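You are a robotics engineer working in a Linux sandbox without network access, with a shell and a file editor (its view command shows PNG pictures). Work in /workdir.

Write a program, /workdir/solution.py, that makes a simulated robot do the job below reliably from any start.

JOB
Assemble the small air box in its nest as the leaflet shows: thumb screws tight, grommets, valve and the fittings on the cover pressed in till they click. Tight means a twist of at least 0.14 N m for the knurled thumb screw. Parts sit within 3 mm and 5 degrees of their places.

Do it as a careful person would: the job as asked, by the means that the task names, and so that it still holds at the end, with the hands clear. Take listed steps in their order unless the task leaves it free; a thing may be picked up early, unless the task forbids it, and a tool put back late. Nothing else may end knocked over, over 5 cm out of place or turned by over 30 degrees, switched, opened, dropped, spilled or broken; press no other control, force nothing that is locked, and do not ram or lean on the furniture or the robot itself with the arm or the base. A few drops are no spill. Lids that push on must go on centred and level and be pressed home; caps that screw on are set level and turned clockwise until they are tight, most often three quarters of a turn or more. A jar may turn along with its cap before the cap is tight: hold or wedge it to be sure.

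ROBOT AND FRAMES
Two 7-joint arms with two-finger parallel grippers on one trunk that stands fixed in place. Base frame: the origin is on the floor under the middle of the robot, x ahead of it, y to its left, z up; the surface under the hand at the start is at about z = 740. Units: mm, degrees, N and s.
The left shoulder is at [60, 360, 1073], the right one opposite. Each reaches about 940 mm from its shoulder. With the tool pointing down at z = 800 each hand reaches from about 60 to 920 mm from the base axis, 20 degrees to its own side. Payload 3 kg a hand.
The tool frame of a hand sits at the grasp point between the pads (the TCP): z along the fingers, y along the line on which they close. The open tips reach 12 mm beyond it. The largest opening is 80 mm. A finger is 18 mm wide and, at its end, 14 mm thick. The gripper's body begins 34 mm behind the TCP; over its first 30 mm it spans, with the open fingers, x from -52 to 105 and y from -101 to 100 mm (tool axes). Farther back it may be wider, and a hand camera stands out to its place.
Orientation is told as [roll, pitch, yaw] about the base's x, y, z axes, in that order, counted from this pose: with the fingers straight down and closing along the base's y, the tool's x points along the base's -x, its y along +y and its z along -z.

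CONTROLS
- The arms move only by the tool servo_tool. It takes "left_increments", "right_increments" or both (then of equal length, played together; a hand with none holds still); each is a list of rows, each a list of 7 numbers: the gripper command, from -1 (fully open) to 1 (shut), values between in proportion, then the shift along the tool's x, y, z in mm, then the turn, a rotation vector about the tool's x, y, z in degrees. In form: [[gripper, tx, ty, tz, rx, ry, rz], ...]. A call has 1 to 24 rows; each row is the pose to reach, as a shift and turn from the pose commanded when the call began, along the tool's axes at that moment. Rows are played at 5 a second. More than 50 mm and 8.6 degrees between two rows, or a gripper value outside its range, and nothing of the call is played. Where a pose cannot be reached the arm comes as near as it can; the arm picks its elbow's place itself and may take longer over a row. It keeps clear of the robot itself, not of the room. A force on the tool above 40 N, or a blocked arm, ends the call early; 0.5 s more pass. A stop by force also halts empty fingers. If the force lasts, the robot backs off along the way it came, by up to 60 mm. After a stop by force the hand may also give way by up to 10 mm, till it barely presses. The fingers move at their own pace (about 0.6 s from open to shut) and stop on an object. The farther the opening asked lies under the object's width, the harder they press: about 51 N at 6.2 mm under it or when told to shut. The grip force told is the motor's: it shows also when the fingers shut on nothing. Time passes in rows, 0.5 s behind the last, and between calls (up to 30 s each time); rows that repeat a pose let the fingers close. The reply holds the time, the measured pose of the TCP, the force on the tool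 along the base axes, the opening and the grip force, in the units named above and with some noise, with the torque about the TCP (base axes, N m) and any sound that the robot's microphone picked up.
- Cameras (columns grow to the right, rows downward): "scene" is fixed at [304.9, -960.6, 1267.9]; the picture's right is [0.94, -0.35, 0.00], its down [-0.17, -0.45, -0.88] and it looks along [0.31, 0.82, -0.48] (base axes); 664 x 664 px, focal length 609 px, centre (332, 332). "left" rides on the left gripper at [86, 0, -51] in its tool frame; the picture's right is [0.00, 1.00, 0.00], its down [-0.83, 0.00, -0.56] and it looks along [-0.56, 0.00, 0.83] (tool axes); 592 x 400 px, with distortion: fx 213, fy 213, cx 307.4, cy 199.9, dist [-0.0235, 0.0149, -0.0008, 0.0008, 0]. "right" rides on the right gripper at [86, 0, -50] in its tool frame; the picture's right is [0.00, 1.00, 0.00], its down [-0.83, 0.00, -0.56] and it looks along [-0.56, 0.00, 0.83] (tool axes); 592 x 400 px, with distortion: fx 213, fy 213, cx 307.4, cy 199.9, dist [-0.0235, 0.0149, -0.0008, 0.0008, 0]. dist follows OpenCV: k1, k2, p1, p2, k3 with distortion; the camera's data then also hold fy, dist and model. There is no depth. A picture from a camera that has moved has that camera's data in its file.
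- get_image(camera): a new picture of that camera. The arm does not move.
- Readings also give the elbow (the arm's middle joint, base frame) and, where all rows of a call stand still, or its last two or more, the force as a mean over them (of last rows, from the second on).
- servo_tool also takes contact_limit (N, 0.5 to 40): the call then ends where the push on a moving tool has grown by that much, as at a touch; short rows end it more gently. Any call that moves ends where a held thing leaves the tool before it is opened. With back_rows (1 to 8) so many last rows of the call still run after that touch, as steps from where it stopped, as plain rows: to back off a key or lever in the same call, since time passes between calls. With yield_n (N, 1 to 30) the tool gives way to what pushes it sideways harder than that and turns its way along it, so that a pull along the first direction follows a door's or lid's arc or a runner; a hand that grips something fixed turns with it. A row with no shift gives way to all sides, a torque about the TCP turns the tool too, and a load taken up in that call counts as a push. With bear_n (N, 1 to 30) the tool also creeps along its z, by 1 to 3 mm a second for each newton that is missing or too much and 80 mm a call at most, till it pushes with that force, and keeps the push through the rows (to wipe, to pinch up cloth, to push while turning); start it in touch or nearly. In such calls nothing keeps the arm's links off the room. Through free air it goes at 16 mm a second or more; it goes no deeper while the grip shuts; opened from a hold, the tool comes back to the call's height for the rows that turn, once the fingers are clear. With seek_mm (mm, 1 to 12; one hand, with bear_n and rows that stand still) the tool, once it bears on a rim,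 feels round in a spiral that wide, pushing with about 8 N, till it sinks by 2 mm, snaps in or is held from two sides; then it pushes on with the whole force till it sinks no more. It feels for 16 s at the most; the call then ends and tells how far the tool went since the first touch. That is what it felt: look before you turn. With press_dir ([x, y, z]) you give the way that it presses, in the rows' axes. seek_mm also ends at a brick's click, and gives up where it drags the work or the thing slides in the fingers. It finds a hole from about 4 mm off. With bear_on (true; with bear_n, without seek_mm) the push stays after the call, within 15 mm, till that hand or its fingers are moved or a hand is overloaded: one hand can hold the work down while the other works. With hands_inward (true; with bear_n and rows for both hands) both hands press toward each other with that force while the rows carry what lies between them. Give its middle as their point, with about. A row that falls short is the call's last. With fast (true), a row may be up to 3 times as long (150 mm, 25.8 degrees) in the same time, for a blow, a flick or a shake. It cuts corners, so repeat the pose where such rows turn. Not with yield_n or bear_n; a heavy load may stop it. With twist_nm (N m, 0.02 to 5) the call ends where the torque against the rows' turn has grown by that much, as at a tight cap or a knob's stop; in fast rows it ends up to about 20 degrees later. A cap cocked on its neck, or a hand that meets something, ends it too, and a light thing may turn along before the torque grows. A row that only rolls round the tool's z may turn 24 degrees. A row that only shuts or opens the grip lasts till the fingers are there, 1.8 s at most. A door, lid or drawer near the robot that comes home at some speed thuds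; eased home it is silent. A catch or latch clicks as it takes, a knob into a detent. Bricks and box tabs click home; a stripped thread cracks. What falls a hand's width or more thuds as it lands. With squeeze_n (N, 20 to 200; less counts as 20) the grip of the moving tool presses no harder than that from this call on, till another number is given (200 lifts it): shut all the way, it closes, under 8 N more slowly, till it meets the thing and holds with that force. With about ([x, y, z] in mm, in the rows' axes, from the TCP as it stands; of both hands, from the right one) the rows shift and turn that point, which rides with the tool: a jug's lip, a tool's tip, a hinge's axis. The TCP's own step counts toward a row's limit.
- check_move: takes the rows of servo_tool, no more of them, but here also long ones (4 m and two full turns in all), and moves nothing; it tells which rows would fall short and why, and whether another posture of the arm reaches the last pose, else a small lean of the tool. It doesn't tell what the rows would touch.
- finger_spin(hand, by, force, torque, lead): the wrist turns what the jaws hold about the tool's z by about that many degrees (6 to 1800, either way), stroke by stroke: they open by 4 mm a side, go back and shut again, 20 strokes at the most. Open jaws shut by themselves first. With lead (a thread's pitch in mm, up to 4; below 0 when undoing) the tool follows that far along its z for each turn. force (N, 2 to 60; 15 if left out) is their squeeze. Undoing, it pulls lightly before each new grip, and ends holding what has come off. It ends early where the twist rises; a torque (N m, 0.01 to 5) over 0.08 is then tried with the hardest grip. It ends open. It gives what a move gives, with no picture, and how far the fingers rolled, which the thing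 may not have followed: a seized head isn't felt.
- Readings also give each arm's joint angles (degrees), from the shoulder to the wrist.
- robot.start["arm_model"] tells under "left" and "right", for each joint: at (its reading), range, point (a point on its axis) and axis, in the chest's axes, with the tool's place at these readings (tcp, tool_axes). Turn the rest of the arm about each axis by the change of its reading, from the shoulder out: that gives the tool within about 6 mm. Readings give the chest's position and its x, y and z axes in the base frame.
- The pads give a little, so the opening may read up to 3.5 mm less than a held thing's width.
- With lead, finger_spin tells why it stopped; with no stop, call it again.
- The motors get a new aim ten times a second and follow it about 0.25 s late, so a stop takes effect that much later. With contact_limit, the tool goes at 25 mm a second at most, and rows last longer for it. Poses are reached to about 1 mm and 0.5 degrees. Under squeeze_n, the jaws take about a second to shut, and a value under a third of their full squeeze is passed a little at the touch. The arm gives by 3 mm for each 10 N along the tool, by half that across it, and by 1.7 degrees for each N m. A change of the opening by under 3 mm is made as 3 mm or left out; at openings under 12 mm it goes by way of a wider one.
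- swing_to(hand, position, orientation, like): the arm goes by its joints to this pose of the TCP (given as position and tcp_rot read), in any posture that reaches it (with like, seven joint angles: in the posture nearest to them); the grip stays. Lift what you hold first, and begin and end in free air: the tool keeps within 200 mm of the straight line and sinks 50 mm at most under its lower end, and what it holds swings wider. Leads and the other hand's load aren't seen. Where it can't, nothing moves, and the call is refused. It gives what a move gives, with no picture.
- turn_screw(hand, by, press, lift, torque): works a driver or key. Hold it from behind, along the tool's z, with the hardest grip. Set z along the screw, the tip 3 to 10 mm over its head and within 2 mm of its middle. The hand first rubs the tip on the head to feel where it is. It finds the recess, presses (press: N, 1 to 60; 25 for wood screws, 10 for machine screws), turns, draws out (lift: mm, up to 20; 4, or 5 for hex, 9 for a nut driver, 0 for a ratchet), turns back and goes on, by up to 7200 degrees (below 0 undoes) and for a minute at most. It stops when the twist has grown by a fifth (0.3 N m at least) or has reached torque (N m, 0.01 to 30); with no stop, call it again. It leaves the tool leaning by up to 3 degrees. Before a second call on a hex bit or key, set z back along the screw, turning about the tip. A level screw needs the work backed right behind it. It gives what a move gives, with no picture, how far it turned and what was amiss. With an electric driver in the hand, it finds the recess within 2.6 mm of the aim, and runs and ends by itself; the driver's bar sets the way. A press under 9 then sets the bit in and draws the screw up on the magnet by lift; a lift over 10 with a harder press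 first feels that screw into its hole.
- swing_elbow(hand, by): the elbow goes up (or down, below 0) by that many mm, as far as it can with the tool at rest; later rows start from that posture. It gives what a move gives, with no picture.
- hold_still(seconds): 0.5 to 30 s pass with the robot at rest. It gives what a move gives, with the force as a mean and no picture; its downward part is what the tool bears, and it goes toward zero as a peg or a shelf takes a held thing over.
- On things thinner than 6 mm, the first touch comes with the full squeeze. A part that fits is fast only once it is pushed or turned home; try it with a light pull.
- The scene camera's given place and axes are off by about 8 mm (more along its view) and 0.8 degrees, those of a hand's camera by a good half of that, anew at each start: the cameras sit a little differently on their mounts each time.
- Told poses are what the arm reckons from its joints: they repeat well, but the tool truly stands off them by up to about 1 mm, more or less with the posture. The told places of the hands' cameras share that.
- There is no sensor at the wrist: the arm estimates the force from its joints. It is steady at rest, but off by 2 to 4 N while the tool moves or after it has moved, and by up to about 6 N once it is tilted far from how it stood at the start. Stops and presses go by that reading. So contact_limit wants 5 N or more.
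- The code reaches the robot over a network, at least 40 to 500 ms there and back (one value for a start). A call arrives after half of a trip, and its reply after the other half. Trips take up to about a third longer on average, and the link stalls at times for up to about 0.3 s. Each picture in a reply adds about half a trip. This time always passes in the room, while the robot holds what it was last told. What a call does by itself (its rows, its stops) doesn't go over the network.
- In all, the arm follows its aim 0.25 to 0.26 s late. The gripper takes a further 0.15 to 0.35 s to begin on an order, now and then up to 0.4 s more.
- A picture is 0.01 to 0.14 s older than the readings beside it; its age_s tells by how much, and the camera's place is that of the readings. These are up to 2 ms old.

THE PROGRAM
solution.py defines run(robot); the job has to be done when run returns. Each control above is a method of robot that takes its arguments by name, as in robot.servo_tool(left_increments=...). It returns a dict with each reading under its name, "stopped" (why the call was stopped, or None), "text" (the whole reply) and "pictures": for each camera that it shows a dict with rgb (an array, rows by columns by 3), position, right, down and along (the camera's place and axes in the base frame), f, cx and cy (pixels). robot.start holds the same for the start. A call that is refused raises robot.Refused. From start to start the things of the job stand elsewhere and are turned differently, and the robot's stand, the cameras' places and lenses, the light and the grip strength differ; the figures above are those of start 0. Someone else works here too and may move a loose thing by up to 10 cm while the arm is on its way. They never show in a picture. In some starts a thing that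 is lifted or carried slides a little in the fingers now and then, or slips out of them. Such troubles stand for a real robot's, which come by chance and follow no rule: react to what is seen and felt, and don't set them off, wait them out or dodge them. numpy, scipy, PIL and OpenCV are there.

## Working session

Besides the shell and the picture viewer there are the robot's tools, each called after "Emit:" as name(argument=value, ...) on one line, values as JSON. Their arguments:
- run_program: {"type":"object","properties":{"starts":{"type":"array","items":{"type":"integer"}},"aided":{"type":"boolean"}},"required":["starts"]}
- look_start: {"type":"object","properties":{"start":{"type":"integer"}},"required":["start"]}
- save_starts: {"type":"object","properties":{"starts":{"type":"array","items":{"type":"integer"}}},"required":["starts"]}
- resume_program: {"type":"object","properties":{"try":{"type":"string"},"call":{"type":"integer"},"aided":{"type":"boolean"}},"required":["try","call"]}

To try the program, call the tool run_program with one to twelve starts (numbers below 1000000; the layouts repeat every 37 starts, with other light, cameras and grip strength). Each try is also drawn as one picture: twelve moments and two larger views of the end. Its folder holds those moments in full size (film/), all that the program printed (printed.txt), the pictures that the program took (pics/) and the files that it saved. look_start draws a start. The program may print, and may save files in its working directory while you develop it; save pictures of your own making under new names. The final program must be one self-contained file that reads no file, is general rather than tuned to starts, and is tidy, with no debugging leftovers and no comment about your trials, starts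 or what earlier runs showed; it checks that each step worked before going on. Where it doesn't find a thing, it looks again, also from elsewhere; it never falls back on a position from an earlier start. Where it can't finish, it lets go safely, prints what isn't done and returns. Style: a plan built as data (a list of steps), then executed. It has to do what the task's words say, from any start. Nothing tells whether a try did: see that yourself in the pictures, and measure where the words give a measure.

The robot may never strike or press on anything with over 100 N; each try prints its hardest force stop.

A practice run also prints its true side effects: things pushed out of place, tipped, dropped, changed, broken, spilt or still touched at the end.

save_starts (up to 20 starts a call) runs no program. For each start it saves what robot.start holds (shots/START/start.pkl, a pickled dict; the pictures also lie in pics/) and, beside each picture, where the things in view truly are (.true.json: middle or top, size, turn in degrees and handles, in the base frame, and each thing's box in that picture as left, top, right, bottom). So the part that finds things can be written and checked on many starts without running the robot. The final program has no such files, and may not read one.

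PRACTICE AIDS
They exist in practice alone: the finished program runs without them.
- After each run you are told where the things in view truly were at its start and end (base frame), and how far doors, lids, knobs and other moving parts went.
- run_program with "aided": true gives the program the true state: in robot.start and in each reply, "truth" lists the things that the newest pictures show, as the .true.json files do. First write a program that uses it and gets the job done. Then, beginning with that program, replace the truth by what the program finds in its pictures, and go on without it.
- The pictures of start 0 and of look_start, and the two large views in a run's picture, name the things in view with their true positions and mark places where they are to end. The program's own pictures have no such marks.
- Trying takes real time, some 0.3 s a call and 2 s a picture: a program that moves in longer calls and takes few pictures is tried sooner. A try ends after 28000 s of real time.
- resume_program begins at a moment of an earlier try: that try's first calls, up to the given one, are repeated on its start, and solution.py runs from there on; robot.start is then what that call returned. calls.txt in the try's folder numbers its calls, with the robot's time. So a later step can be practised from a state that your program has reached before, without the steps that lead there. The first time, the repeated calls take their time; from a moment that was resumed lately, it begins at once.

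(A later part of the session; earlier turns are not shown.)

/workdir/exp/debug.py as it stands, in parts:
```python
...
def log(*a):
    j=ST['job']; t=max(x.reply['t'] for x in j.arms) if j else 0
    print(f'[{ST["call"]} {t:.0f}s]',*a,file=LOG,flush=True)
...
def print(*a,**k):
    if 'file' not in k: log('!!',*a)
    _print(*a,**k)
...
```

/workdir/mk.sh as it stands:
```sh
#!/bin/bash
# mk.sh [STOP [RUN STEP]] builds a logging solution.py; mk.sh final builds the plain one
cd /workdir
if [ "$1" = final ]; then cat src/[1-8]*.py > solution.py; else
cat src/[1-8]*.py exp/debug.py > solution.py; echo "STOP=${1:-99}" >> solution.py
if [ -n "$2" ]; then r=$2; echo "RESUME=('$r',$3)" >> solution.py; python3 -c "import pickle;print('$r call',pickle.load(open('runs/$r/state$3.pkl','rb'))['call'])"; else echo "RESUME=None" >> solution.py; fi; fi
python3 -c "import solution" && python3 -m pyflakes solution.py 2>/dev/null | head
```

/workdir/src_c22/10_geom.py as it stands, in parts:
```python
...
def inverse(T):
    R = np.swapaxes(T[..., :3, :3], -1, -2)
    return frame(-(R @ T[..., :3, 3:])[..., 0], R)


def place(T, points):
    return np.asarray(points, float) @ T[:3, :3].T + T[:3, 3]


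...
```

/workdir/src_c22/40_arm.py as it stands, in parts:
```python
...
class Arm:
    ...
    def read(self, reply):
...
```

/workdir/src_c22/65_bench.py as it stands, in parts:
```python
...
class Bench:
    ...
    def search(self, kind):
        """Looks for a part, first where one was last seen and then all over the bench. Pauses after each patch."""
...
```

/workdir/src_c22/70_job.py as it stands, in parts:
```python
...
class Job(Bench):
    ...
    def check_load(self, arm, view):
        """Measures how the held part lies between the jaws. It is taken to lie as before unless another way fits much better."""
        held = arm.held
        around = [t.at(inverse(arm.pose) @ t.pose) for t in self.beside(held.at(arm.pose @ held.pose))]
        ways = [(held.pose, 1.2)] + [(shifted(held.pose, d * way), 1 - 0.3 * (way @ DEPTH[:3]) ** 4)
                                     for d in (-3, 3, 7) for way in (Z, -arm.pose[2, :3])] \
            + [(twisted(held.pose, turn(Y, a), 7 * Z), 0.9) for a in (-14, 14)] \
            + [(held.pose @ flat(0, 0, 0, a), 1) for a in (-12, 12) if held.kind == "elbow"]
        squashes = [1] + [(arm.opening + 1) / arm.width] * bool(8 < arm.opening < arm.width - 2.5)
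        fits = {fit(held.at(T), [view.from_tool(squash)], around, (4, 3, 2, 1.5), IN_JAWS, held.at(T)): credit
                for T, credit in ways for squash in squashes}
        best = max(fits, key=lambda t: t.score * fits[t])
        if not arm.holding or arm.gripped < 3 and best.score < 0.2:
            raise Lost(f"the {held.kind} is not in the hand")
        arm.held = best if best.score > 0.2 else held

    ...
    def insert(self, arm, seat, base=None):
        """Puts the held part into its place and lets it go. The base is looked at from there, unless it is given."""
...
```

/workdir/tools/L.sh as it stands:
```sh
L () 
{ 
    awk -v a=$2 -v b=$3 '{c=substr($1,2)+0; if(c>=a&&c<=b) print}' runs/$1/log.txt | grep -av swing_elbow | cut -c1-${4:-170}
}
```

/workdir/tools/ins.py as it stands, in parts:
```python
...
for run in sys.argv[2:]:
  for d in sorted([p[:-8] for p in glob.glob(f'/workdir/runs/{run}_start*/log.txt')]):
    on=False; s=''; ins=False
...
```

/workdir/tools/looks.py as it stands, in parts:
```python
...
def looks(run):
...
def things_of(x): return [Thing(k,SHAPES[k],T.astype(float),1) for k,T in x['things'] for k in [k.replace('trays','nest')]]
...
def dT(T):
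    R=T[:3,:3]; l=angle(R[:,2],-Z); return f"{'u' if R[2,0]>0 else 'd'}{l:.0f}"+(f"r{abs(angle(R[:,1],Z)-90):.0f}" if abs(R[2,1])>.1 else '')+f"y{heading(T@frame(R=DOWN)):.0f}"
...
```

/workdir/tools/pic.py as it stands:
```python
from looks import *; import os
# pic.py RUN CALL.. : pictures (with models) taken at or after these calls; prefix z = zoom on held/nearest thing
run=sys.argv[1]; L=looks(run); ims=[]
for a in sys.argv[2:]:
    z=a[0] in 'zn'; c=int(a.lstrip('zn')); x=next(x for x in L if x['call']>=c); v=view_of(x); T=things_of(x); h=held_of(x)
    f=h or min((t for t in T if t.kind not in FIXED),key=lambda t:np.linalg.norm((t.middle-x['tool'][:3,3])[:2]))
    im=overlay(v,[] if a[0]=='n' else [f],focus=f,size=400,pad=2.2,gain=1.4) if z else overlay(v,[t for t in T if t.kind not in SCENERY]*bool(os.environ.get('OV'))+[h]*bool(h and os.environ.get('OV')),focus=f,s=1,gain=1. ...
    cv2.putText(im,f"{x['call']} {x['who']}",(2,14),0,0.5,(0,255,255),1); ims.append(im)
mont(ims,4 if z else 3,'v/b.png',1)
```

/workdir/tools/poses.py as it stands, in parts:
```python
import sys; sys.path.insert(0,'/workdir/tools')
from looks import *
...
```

```bash
cd /workdir && ls runs/085_start191 runs/085_start191/film; grep -n -E "^ *(1450|1451|1452|1453)\b" runs/085_start191/calls.txt | cut -c1-1500; cat src/40_arm.py
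```

```text
runs/085_start191:
calls.txt
film
film.png
log.txt
looks.pkl
pics
printed.txt
solution.py
state1.pkl
state10.pkl
state11.pkl
state12.pkl
state13.pkl
state14.pkl
state15.pkl
state16.pkl
state17.pkl
state18.pkl
state19.pkl
state2.pkl
state20.pkl
state21.pkl
state22.pkl
state23.pkl
state24.pkl
state25.pkl
state26.pkl
state27.pkl
state28.pkl
state29.pkl
state3.pkl
state30.pkl
state31.pkl
state32.pkl
state33.pkl
state34.pkl
state35.pkl
state36.pkl
state37.pkl
state38.pkl
state39.pkl
state4.pkl
state5.pkl
state6.pkl
state7.pkl
state8.pkl
state9.pkl

runs/085_start191/film:
00_0s.png
01_78s.png
02_127s.png
03_318s.png
04_654s.png
05_899s.png
06_1236s.png
07_1527s.png
08_2097s.png
09_2867s.png
10_3181s.png
11_3625s.png
1450:1450 2557.0 s get_image
1451:1451 2561.3 s servo_tool
1452:1452 2562.3 s servo_tool
1453:1453 2562.4 s get_image

# ---------------------------------------------------------------------- arms

class Chain:
    """An arm with its elbow up. A posture is the forearm's bearing and dip and the three angles of the wrist."""

    def __init__(self, start, side):
        model = start["arm_model"][side]
        points, axes, tcp = (np.array(model[key]) for key in ("point", "axis", "tcp"))
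        self.shoulder = start["chest position"] + points[1] @ start["chest axes"]
        self.upper, self.fore = np.linalg.norm(points[3] - points[[1, 4]], axis=1)
        self.crank = np.degrees(np.arcsin(np.linalg.norm(np.cross(unit(points[4] - points[3]), axes[4]))))
        self.length, self.offset = abs((tcp - points[5]) @ axes[6]), np.linalg.norm(np.cross(tcp - points[5], axes[6]))
        self.side, self.sense = np.sign(self.shoulder[1]), np.sign(axes[6] @ model["tool_axes"][2])
        self.rolls = np.sort(self.sense * np.array(model["range"][6]))

    def solve(self, poses):
        """The postures for tool poses, and about how many degrees each is from a limit (below 0: out of reach)."""
        along = poses[:, :3, 2]
        hub = poses[:, :3, 3] - self.length * along - self.shoulder
        out = unit(hub * (1, 1, 0))
        for _ in range(10):
            wrist = hub - self.offset * out
            span, bearing = np.linalg.norm(wrist, axis=1), np.arctan2(wrist[:, 1], wrist[:, 0])
            corner = np.arccos(np.clip((span ** 2 + self.fore ** 2 - self.upper ** 2) / (2 * span * self.fore), -1, 1))
            dip = corner - np.arcsin(wrist[:, 2] / span) + np.radians(self.crank)
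            forearm = np.c_[np.cos(dip) * np.cos(bearing), np.cos(dip) * np.sin(bearing), -np.sin(dip)]
            out = forearm + out * (self.offset * np.cos(dip) / np.hypot(wrist[:, 0], wrist[:, 1]))[:, None]
            out = unit(out - along * np.sum(out * along, 1, keepdims=True))
        bearing, dip, hinge = np.degrees(bearing), np.degrees(dip), np.cross(out, along)[:, None]
        before, after = (hinge @ turn(Z, bearing) @ turn(Y, 90 + dip))[:, 0], (hinge @ poses[:, :3, :3])[:, 0]
        twist, bend, roll = np.degrees([np.arctan2(-before[:, 0], before[:, 1]),
                                        np.arctan2(np.sum(forearm * out, 1), np.sum(forearm * along, 1)),
                                        np.arctan2(after[:, 0], after[:, 1])])
        roll = (roll - self.rolls.mean() + 180) % 360 + self.rolls.mean() - 180
        room = np.min([roll - self.rolls[0] - 3, self.rolls[1] - 3 - roll, 130 - abs(twist), bend - abs(twist) / 9, 160 - bend,
                       (self.upper + self.fore - 2 - span) / 2, (span - 220) / 2,
                       (self.side * poses[:, 1, 3] + 300) / 4, (self.side * (hub + self.shoulder)[:, 1] + 190) / 4,
                       90 - 30 * np.linalg.norm(hub - self.offset * out - wrist, axis=1)], axis=0)
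        return np.c_[bearing, dip, twist, bend, roll], room

    def leeway(self, poses):
        """The same measure for tool poses together with the way down to them."""
        (low, room), (high, above) = self.solve(poses), self.solve(raised(poses, 60))
        return np.minimum(np.minimum(room, above), 45 - abs(low - high).max(1) / 2)

    def can_follow(self, poses):
        """Whether the arm gets from the first pose through the others, without flipping its wrist."""
        postures, room = self.solve(np.array(poses))
        return room[1:].min() > min(room[0], 0) - 2 and abs(np.diff(postures, axis=0)).max() < 60

    def sweep(self, A, B, via=(), step=45):
        """Poses from A (left out) to B by way of some points, with the wrist's joints turning evenly."""
        (a, b), corners = self.solve(np.array([A, B]))[0], np.array([A[:3, 3], *via, B[:3, 3]])
        marks = np.cumsum([0, *np.linalg.norm(np.diff(corners, axis=0), axis=1)])
        for count in itertools.count(int(marks[-1] / step) + 1):
            t = np.linspace(0, 1, count + 1)
            bearing, dip, twist, bend, roll = (a + (b - a) * t[:, None]).T
            R = turn(Z, bearing) @ turn(Y, 90 + dip) @ turn(Z, twist) @ turn(Y, bend) @ turn(Z, roll)
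            if np.linalg.norm(rotvec(R[1:] @ np.swapaxes(R[:-1], 1, 2)), axis=1).max() < 8 and abs(b - a).max() < 10 * count:
                return list(frame(np.column_stack([np.interp(t * marks[-1], marks, c) for c in corners.T]), R)[1:])


def between(A, B, mm=45.0, degrees=8.0):
    """Poses from A (left out) to B along the straight way."""
    distance, turned = gap(A, B)
    t = np.linspace(0, 1, int(np.ceil(max(distance / mm, turned / degrees, 1))) + 1)[1:, None]
    way = Rotation.from_rotvec(rotvec(A[:3, :3].T @ B[:3, :3]) * t, degrees=True).as_matrix()
    return list(frame(A[:3, 3] + (B[:3, 3] - A[:3, 3]) * t, A[:3, :3] @ way))


class Setback(Exception):
    """Something did not go as planned."""


class Lost(Setback):
    """A part is no longer in the hand."""


class DeadEnd(Setback):
    """Trying again would not help."""


@dataclass
class Hearing:
    """What the microphone has picked up: a part clicks as it goes home, and pops as it comes out again."""
    clicked: bool = False
    popped: bool = False
    loose: int = 0          # the pops that no click has made up for

    def note(self, reply):
        for sound in re.findall("snap|click|pop", str(reply.get("heard"))):
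            if sound == "pop":
                self.popped, self.loose = True, self.loose + 1
            else:
                self.clicked, self.loose = True, max(self.loose - 1, 0)


class Arm:
    """An arm and its hand. What the hand holds is a thing whose pose is in the tool frame."""

    def __init__(self, robot, side, heard):
        self.robot, self.side, self.heard = robot, side, heard
        self.chain, self.rig = Chain(robot.start, side), Rig()
        self.held, self.width, self.gripped = None, 0.0, 0.0     # also how wide it is there, and the opening that held it
        self.home = frame((360, self.chain.side * 470, 1010), DOWN)
        self.read(robot.start)
        self.asked, self.first_joints = self.opening, self.joints

    @property
    def pose(self):
        return shifted(self.told, self.rig.offset)

    @property
    def parked(self):
        return gap(self.pose, self.home)[0] < 20

    @property
    def holding(self):
        return self.grip_force > 2 and self.opening > self.gripped - 3

    def read(self, reply):
        rpy = Rotation.from_euler("xyz", reply[self.side + "_tcp_rot"], degrees=True)
        self.told = frame(reply[self.side + "_position"], rpy.as_matrix() @ DOWN)
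        self.opening, self.grip_force, self.torque, self.elbow, self.joints = (
            reply[self.side + key] for key in ("_gripper_width", "_finger_force", "_ft_torque", "_elbow", "_joint angles"))
        self.trouble = reply.get("stopped") or next((key for key in reply if "out of reach" in key), "")
        self.heard.note(reply)
        self.reply = reply

    def rows(self, poses):
        steps = inverse(self.pose) @ np.array(poses)
        rows = np.c_[np.full(len(steps), 1 - self.asked / 40), steps[:, :3, 3], rotvec(steps[:, :3, :3])]
        return {self.side + "_increments": rows.tolist()}

    def play(self, poses, opening=None, **options):
        """Runs through the poses. False if the arm was stopped or fell short."""
        self.asked = self.asked if opening is None else float(np.clip(opening, 0, 80))
        poses = between(self.pose, poses[0], 48, 8.3) + poses[1:]
        for first in range(0, len(poses), 24):
            self.read(self.robot.servo_tool(**self.rows(poses[first:first + 24]), **options))
            if self.trouble:
                return False
        return True

    def follow(self, poses, opening=None):
        """Runs through poses in free air and comes to rest at the last. It goes on if the load has only slid."""
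        for _ in range(3):
            arrived = self.play(poses + poses[-1:], opening)
            if self.held and not self.holding:
                raise Lost(f"the {self.held.kind} has slipped from the hand")
            if arrived:
                return
            if "left the tool" not in self.trouble:
                break
            here = np.argmin([sum(gap(self.pose, pose)) for pose in poses])
            poses = between(self.pose, poses[here], 30) + poses[here + 1:]
        raise Setback(f"the {self.side} arm stopped: {self.trouble}")

    def move(self, pose, opening=None, speed=150.0):
        self.follow(between(self.pose, pose, speed / 5), opening)

    def settle(self, pose):
        """Goes to a pose close by and takes out what the move leaves over."""
        for _ in range(3):
            if gap(self.pose, pose)[0] > 0.3:
                self.move(pose)

    def feel(self, pose, speed=11.0):
        """Goes slowly to a pose below, or till the hand touches something. Tells by how much it stays too high."""
        self.play(between(self.pose, pose, speed / 5) + [pose], contact_limit=6)
        return self.pose[2, 3] - pose[2, 3]

    def bear(self, force, rows=6, **options):
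        """Pushes straight down with a force. The arm gives twice as much along the tool as across."""
        self.play([self.pose] * rows, bear_n=force, press_dir=unit(-self.pose[2, :3] * (1, 1, 2)).tolist(), **options)

    def shove(self, force):
        """Pushes straight down, harder step by step up to a force. It stops at a click, so as not to lunge after the part."""
        give = self.pose[:3, :3] @ (-self.pose[2, :3] * (0.15, 0.15, 0.3))
        for _ in range(round(force / 5)):
            if self.heard.clicked or not self.play([shifted(self.pose, 5 * give)]):
                return

    def spin(self, degrees):
        """Runs a screw in with the fingers. True if it has come to a stop."""
        self.read(self.robot.finger_spin(hand=self.side, by=degrees, force=15, torque=0.18, lead=0.8))
        self.asked = self.opening
        return "twist" in self.trouble

    def twirl(self, top):
        """Turns a screw by most of a turn, with the shut fingertips bearing on it. Tells how high over the top they met it."""
        def over(height):
            return frame(top[:3, 3] + height * Z, turn(Z, heading(self.pose) - heading(top)) @ top[:3, :3])

        self.roll_to(self.chain.sense * (self.chain.rolls[0] + 12))
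        high = self.feel(over(-9)) - 9
        if -7.5 < high < 4:
            self.play([self.pose @ flat(0, 0, 0, roll) for roll in (8, *range(31, 300, 22))], bear_n=6)
        self.move(over(high + 3))
        return high

    def roll_to(self, reading):
        """Rolls the hand till its last joint is back at a reading."""
        rolls = np.linspace(0, self.chain.sense * (reading - self.joints[6]), int(abs(reading - self.joints[6]) / 22) + 2)
        self.follow([self.pose @ flat(0, 0, 0, roll) for roll in rolls[1:]])

    def raise_elbow(self):
        """The elbow strays sideways over many moves. This brings it back up, with the tool at rest."""
        aside = turn(Z, self.chain.solve(self.pose[None])[0][0, 0]) @ Y
        for _ in range(2):
            if abs((self.elbow - self.chain.shoulder) @ aside) > 45:
                self.read(self.robot.swing_elbow(hand=self.side, by=300))

    def unwind(self):
        """Rises as far as it can, and swings home into the kind of posture that it began with."""
        for _ in range(int((self.home[2, 3] - self.pose[2, 3]) / 45)):
            self.play([raised(self.pose, 45)])
        self.read(self.robot.swing_to(hand=self.side, position=self.home[:3, 3].tolist(), orientation=[0, 0, 0],
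                                      like=self.first_joints))

    def jaws(self, opening, **options):
        self.play([self.pose], opening, **options)

    def squash(self, width):
        """Closes the jaws on a soft part: enough to hold it, but not so far that it is squeezed out. True if that worked."""
        opening = 0.6 * width + 2.5
        for least in (3.8, 3.8, 3.5, 3.3):
            calm = all([self.play([self.pose], opening, squeeze_n=30) for _ in range(2)]) and self.opening > 0.68 * width
            if calm and self.grip_force > least:
                return self.opening < width + 2.5
            opening = opening - 1.2 if calm else min(opening + 1.2, 0.6 * width + 3.7)
            self.jaws(width + 5)
        return False

    def look(self):
        reply = self.robot.get_image(camera=self.side)
        self.heard.note(reply)
        return View(reply["pictures"][self.side], self.rig, self.told, self.opening)
```

```bash
cd /workdir && export OMP_NUM_THREADS=1 OPENBLAS_NUM_THREADS=1 && python - <<'E'
import sys; sys.path.insert(0,'tools')
from looks import *
L=[x for x in looks('085_start191') if 1448<=x['call']<=1470]
for x in L[:5]: print(x['call'],x['side'],x['tool'][:3,3],dT(x['tool']),x['opening'])
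print([ (k,T[:3,3]) for k,T in L[0]['things'] if k=='housing'])
E
python tools/pic.py 085_start191 1450 1453 1458 1460; . tools/L.sh; L 085_start191 1385 1426 200
```

```text
1450 left [ 368.8 -101.1  792.8] u45y178 15.7
1453 left [417.4 221.9 892.1] u36r31y-162 0.0
1456 left [457.4 139.4 895.9] u10y-180 80.0
1458 left [525.2 326.7 861.6] d25y-150 80.0
1460 left [527.3 226.5 863.2] d25y180 80.0
[('housing', array([559.72,  49.24, 740.  ], dtype=float32))]
[1395 2460s]   measured  bung[ 804.7 -212.8  749.3] t98 s0.45 local [261.8 245.2   9.3] moved 1.1 8 (was s0.50)
[1395 2460s]   way R w16/30 d7y59-d7y180 t98 (1.9/2.4) > L w16/30 u53y-180-d45y-150 t0H (2.2/2.8)
[1402 2480s]     feel 0.7 z759.2 xy[ 0.6 -0.1] 
[1405 2484s]     grip True w15.7/15.7 gf35.6
[1407 2485s]     load [ 0.2 -0.3  0.3] [-0.1 -2.  -0.6] s0.43 w15.7 gf35.9
[1407 2485s]   set_down
[1411 2496s]     feel 1.7 z758.5 xy[ 0.3 -0.4] touch
[1413 2498s]   released at [ 150.4 -169.2   10.5] tilt 97.9 F[ 1.  -0.8  0.9] w15.7>30 d5y180
[1426 2523s]   measured  bung[ 381.2 -101.4  749.3] t98 s0.42 local [ 150.8 -178.4    9.3] moved 1.2 2 (was s0.43)
```

View /workdir/v/b.png

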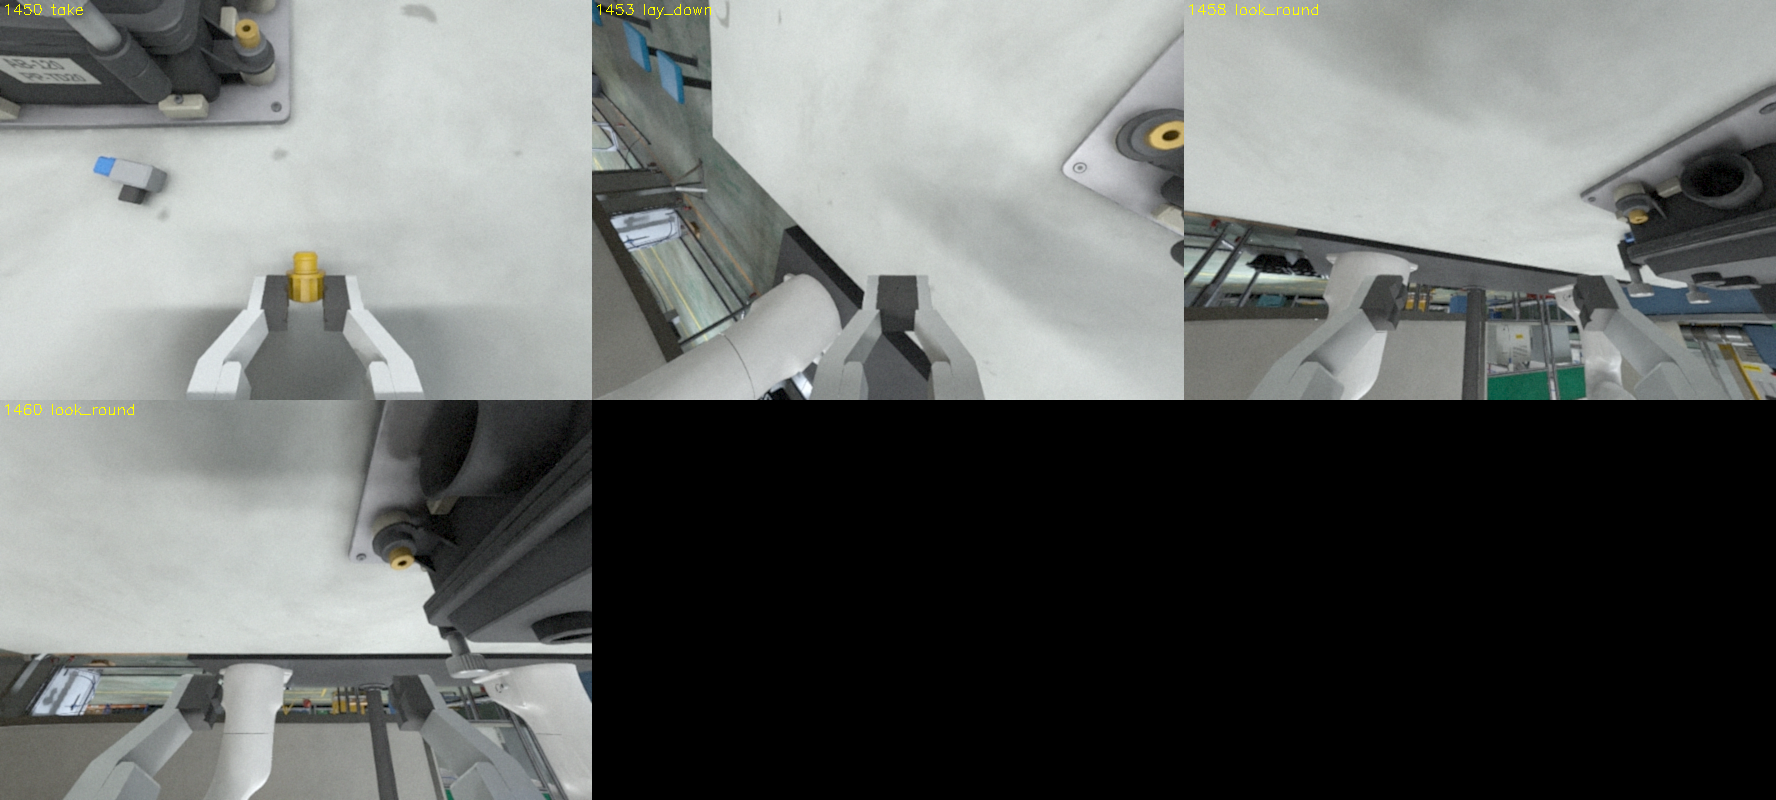

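```bash
cd /workdir && export OMP_NUM_THREADS=1 OPENBLAS_NUM_THREADS=1 && cat src/10_geom.py | head -40; cat > tools/slips.py <<'E'
import sys; sys.path.insert(0,'/workdir/tools')
from looks import *
for pat in sys.argv[1:]:
  for d in sorted(glob.glob(f'/workdir/runs/{pat}*')):
    lines=open(d+'/log.txt').read().split('\n'); L=None
    for n,l in enumerate(lines):
        if '!!' in l and ('slipped' in l or 'not in the hand' in l):
            L=L or looks(d.split('/')[-1]); c=int(l[1:].split()[0]); kind=re.search(r'the (\w+) (has|is)',l).group(1)
            x=next((x for x in L if x['call']>=c),None); H=things_of(x)[0].pose
            row=[re.search(r'row (\d+)',k).group(1) for k in lines[n-4:n] if 'left the tool' in k]
            nxt=next((k for k in lines[n+1:] if 'measured' in k and kind in k),'')
            thud=sum('thud' in k for k in lines[n-4:n+4])
            print(d.split('/')[-1][:12],c,kind,'row',row,'at',(place(inverse(H),x['tool'][:3,3])-[0,0,20]).round(),'thud',thud,'->',re.sub(r'.*local','',nxt)[:24],nxt[1:6])
E
python tools/slips.py 074 083 085
```

```text
import contextlib
import copy
import functools
import itertools
import re
from collections import Counter
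from dataclasses import dataclass
from types import SimpleNamespace

import cv2
import numpy as np
from scipy import ndimage, sparse
from scipy.spatial import KDTree
from scipy.spatial.transform import Rotation

cv2.setNumThreads(1)

# ------------------------------------------------------------------ geometry

X, Y, Z = np.eye(3)
DOWN = np.diag([-1.0, 1.0, -1.0])       # the tool's axes at roll = pitch = yaw = 0
TABLE = 740.0


def unit(v):
    return v / np.maximum(np.linalg.norm(v, axis=-1, keepdims=True), 1e-9)


def turn(axis, degrees):
    return Rotation.from_rotvec(np.multiply.outer(np.radians(degrees), axis)).as_matrix()


def rotvec(R):
    return Rotation.from_matrix(R).as_rotvec(degrees=True)


def angle(a, b):
    return np.degrees(np.arccos(np.clip(np.sum(unit(a) * unit(b), -1), -1, 1)))


074_start169 351 bush row ['1', '4'] at [226.  62.  61.] thud 0 ->  [198.7 183.1  14. ] mov 371 6
074_start169 556 baffle row ['2'] at [-19.   0.  72.] thud 0 ->  
074_start169 1587 sensor row ['5'] at [230. -78.  62.] thud 0 ->  [224.8  -0.7  13.6] mov 1616 
074_start169 1631 sensor row ['22'] at [456. -39.  41.] thud 0 ->  [417.1 -38.5   9.1] mov 1660 
074_start172 586 bush row ['4'] at [  56. -188.   45.] thud 0 ->  [  22.5 -167.4    5.8]  615 1
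074_start172 674 baffle row ['3'] at [197. 118.  58.] thud 0 ->  [199.5 104.1   5. ] mov 705 1
074_start172 744 baffle row ['8'] at [  -1. -142.   99.] thud 0 ->  [ -15.  -148.3    4.6]  771 1
083_start180 291 bush row ['5'] at [-134.  -44.   89.] thud 0 ->  [422.   15.7  12.5] mov 322 5
083_start180 1196 screw row ['3'] at [ 146. -147.  111.] thud 0 ->  [ 175.7 -135.8    7.8]  1228 
083_start183 953 screw row ['5'] at [-202.   81.   46.] thud 0 ->  [-155.2  137.1    7.8]  985 1
083_start183 1618 sensor row ['4'] at [307. 309.  55.] thud 0 ->  [290.8 317.7  12.1] mov 1649 
083_start184 398 baffle row ['4'] at [232. 137.  63.] thud 0 ->  [231.3 136.3  12.7] mov 434 6
083_start184 795 screw row ['4'] at [  7. 150.  84.] thud 0 ->  [-12.8 181.3  27.9] mov 832 1
083_start184 1484 elbow row ['5'] at [-172. -154.   84.] thud 0 ->  [ -90.8 -151.     8.3]  1515 
083_start184 1859 sensor row ['1', '4'] at [457. -49.  54.] thud 0 ->  [468.  -94.4  13.2] mov 1887 
083_start185 578 grommet row ['3'] at [128.  -2.  53.] thud 0 ->  [115.5  -3.4  19. ] mov 612 1
083_start185 1649 grommet row ['13'] at [ 180. -149.   48.] thud 0 ->  [205.9   3.9   7.7] mov 1750 
083_start186 1180 grommet row ['11'] at [133. -45. 117.] thud 2 ->  [ 56.2   1.  115.5] mov 1208 
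085_start191 289 grommet row [] at [-245.  223.   61.] thud 0 ->  [-242.3  224.8    9. ]  323 5
085_start191 1074 screw row ['20'] at [-205. -121.   67.] thud 0 ->  [-166.3 -151.1   21.5]  1108 
085_start191 1451 bung row ['17'] at [-173. -142.  132.] thud 2 ->  
085_start193 1287 elbow row ['7'] at [ 224. -125.   42.] thud 0 ->  [ 226.7 -122.2    8.4]  1316 
085_start193 1598 cap row ['4'] at [382. 236.  70.] thud 0 ->  [378.8 244.3  13.1] mov 1629 
085_start194 837 cover row ['5'] at [ 264. -127.  121.] thud 0 ->  [ 278.6 -108.9   29.1]  863 1
085_start194 1060 screw row ['4'] at [ 102. -135.  116.] thud 1 ->  [177.3 108.6  10.6] mov 1093 
085_start194 1195 screw row ['4'] at [  12. -116.   63.] thud 0 ->  [ -64.8 -129.7    7.9]  1228 
085_start196 327 bush row ['24'] at [ -41. -135.   85.] thud 0 ->  [-247.    39.9   12.5]  360 6
085_start196 1417 grommet row ['22'] at [141.  30.  90.] thud 0 ->  [122.5   3.6  18.5] mov 1445 
085_start196 1719 bung row ['4'] at [  94. -188.   53.] thud 0 ->  [ 101.6 -178.4   10.5]  1751 
085_start196 1862 elbow row ['1', '4'] at [362.  84.  54.] thud 0 ->  [368.1  90.2   8.3] mov 1894 
085_start197 1327 elbow row ['7'] at [ 202. -135.   96.] thud 0 ->  [ 270.3 -227.1    8.3]  1357 
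085_start197 1403 elbow row ['3'] at [-175.  128.   55.] thud 0 ->  [-208.1  105.4    8.3]  1435 
085_start197 1776 straightener row ['3'] at [263. 218.  65.] thud 0 ->  [280.9 256.1  13. ] mov 1814 
```

```bash
cd /workdir && cat /tmp/a.txt; rm -f runs/stop; ./mk.sh && python -c "import ast;ast.parse(open('solution.py').read())" && wc -l solution.py && free -m
```

```text
34 22s min 0.37 mean 0.627 screw[153. 174.  18.]0.37 | off screw[785.0, -53.0, 754.0] d4 t75/71 0.37
9 112s min 0.30 mean 0.521 bush[-100.  229.    6.]0.30 screw[-72. 190.  26.]0.35 baffle[232. 138.  13.]0.37 | MISS bush[702.0, -170.0, 755.0]t0 | MISS screw[748.0, -26.0, 765.0]t0 | short bush | short screw
3 27s min 0.51 mean 0.630 | 
2590 solution.py
               total        used        free      shared  buff/cache   available
Mem:            3984         435        3126          13         719        3549
Swap:              0           0           0
```

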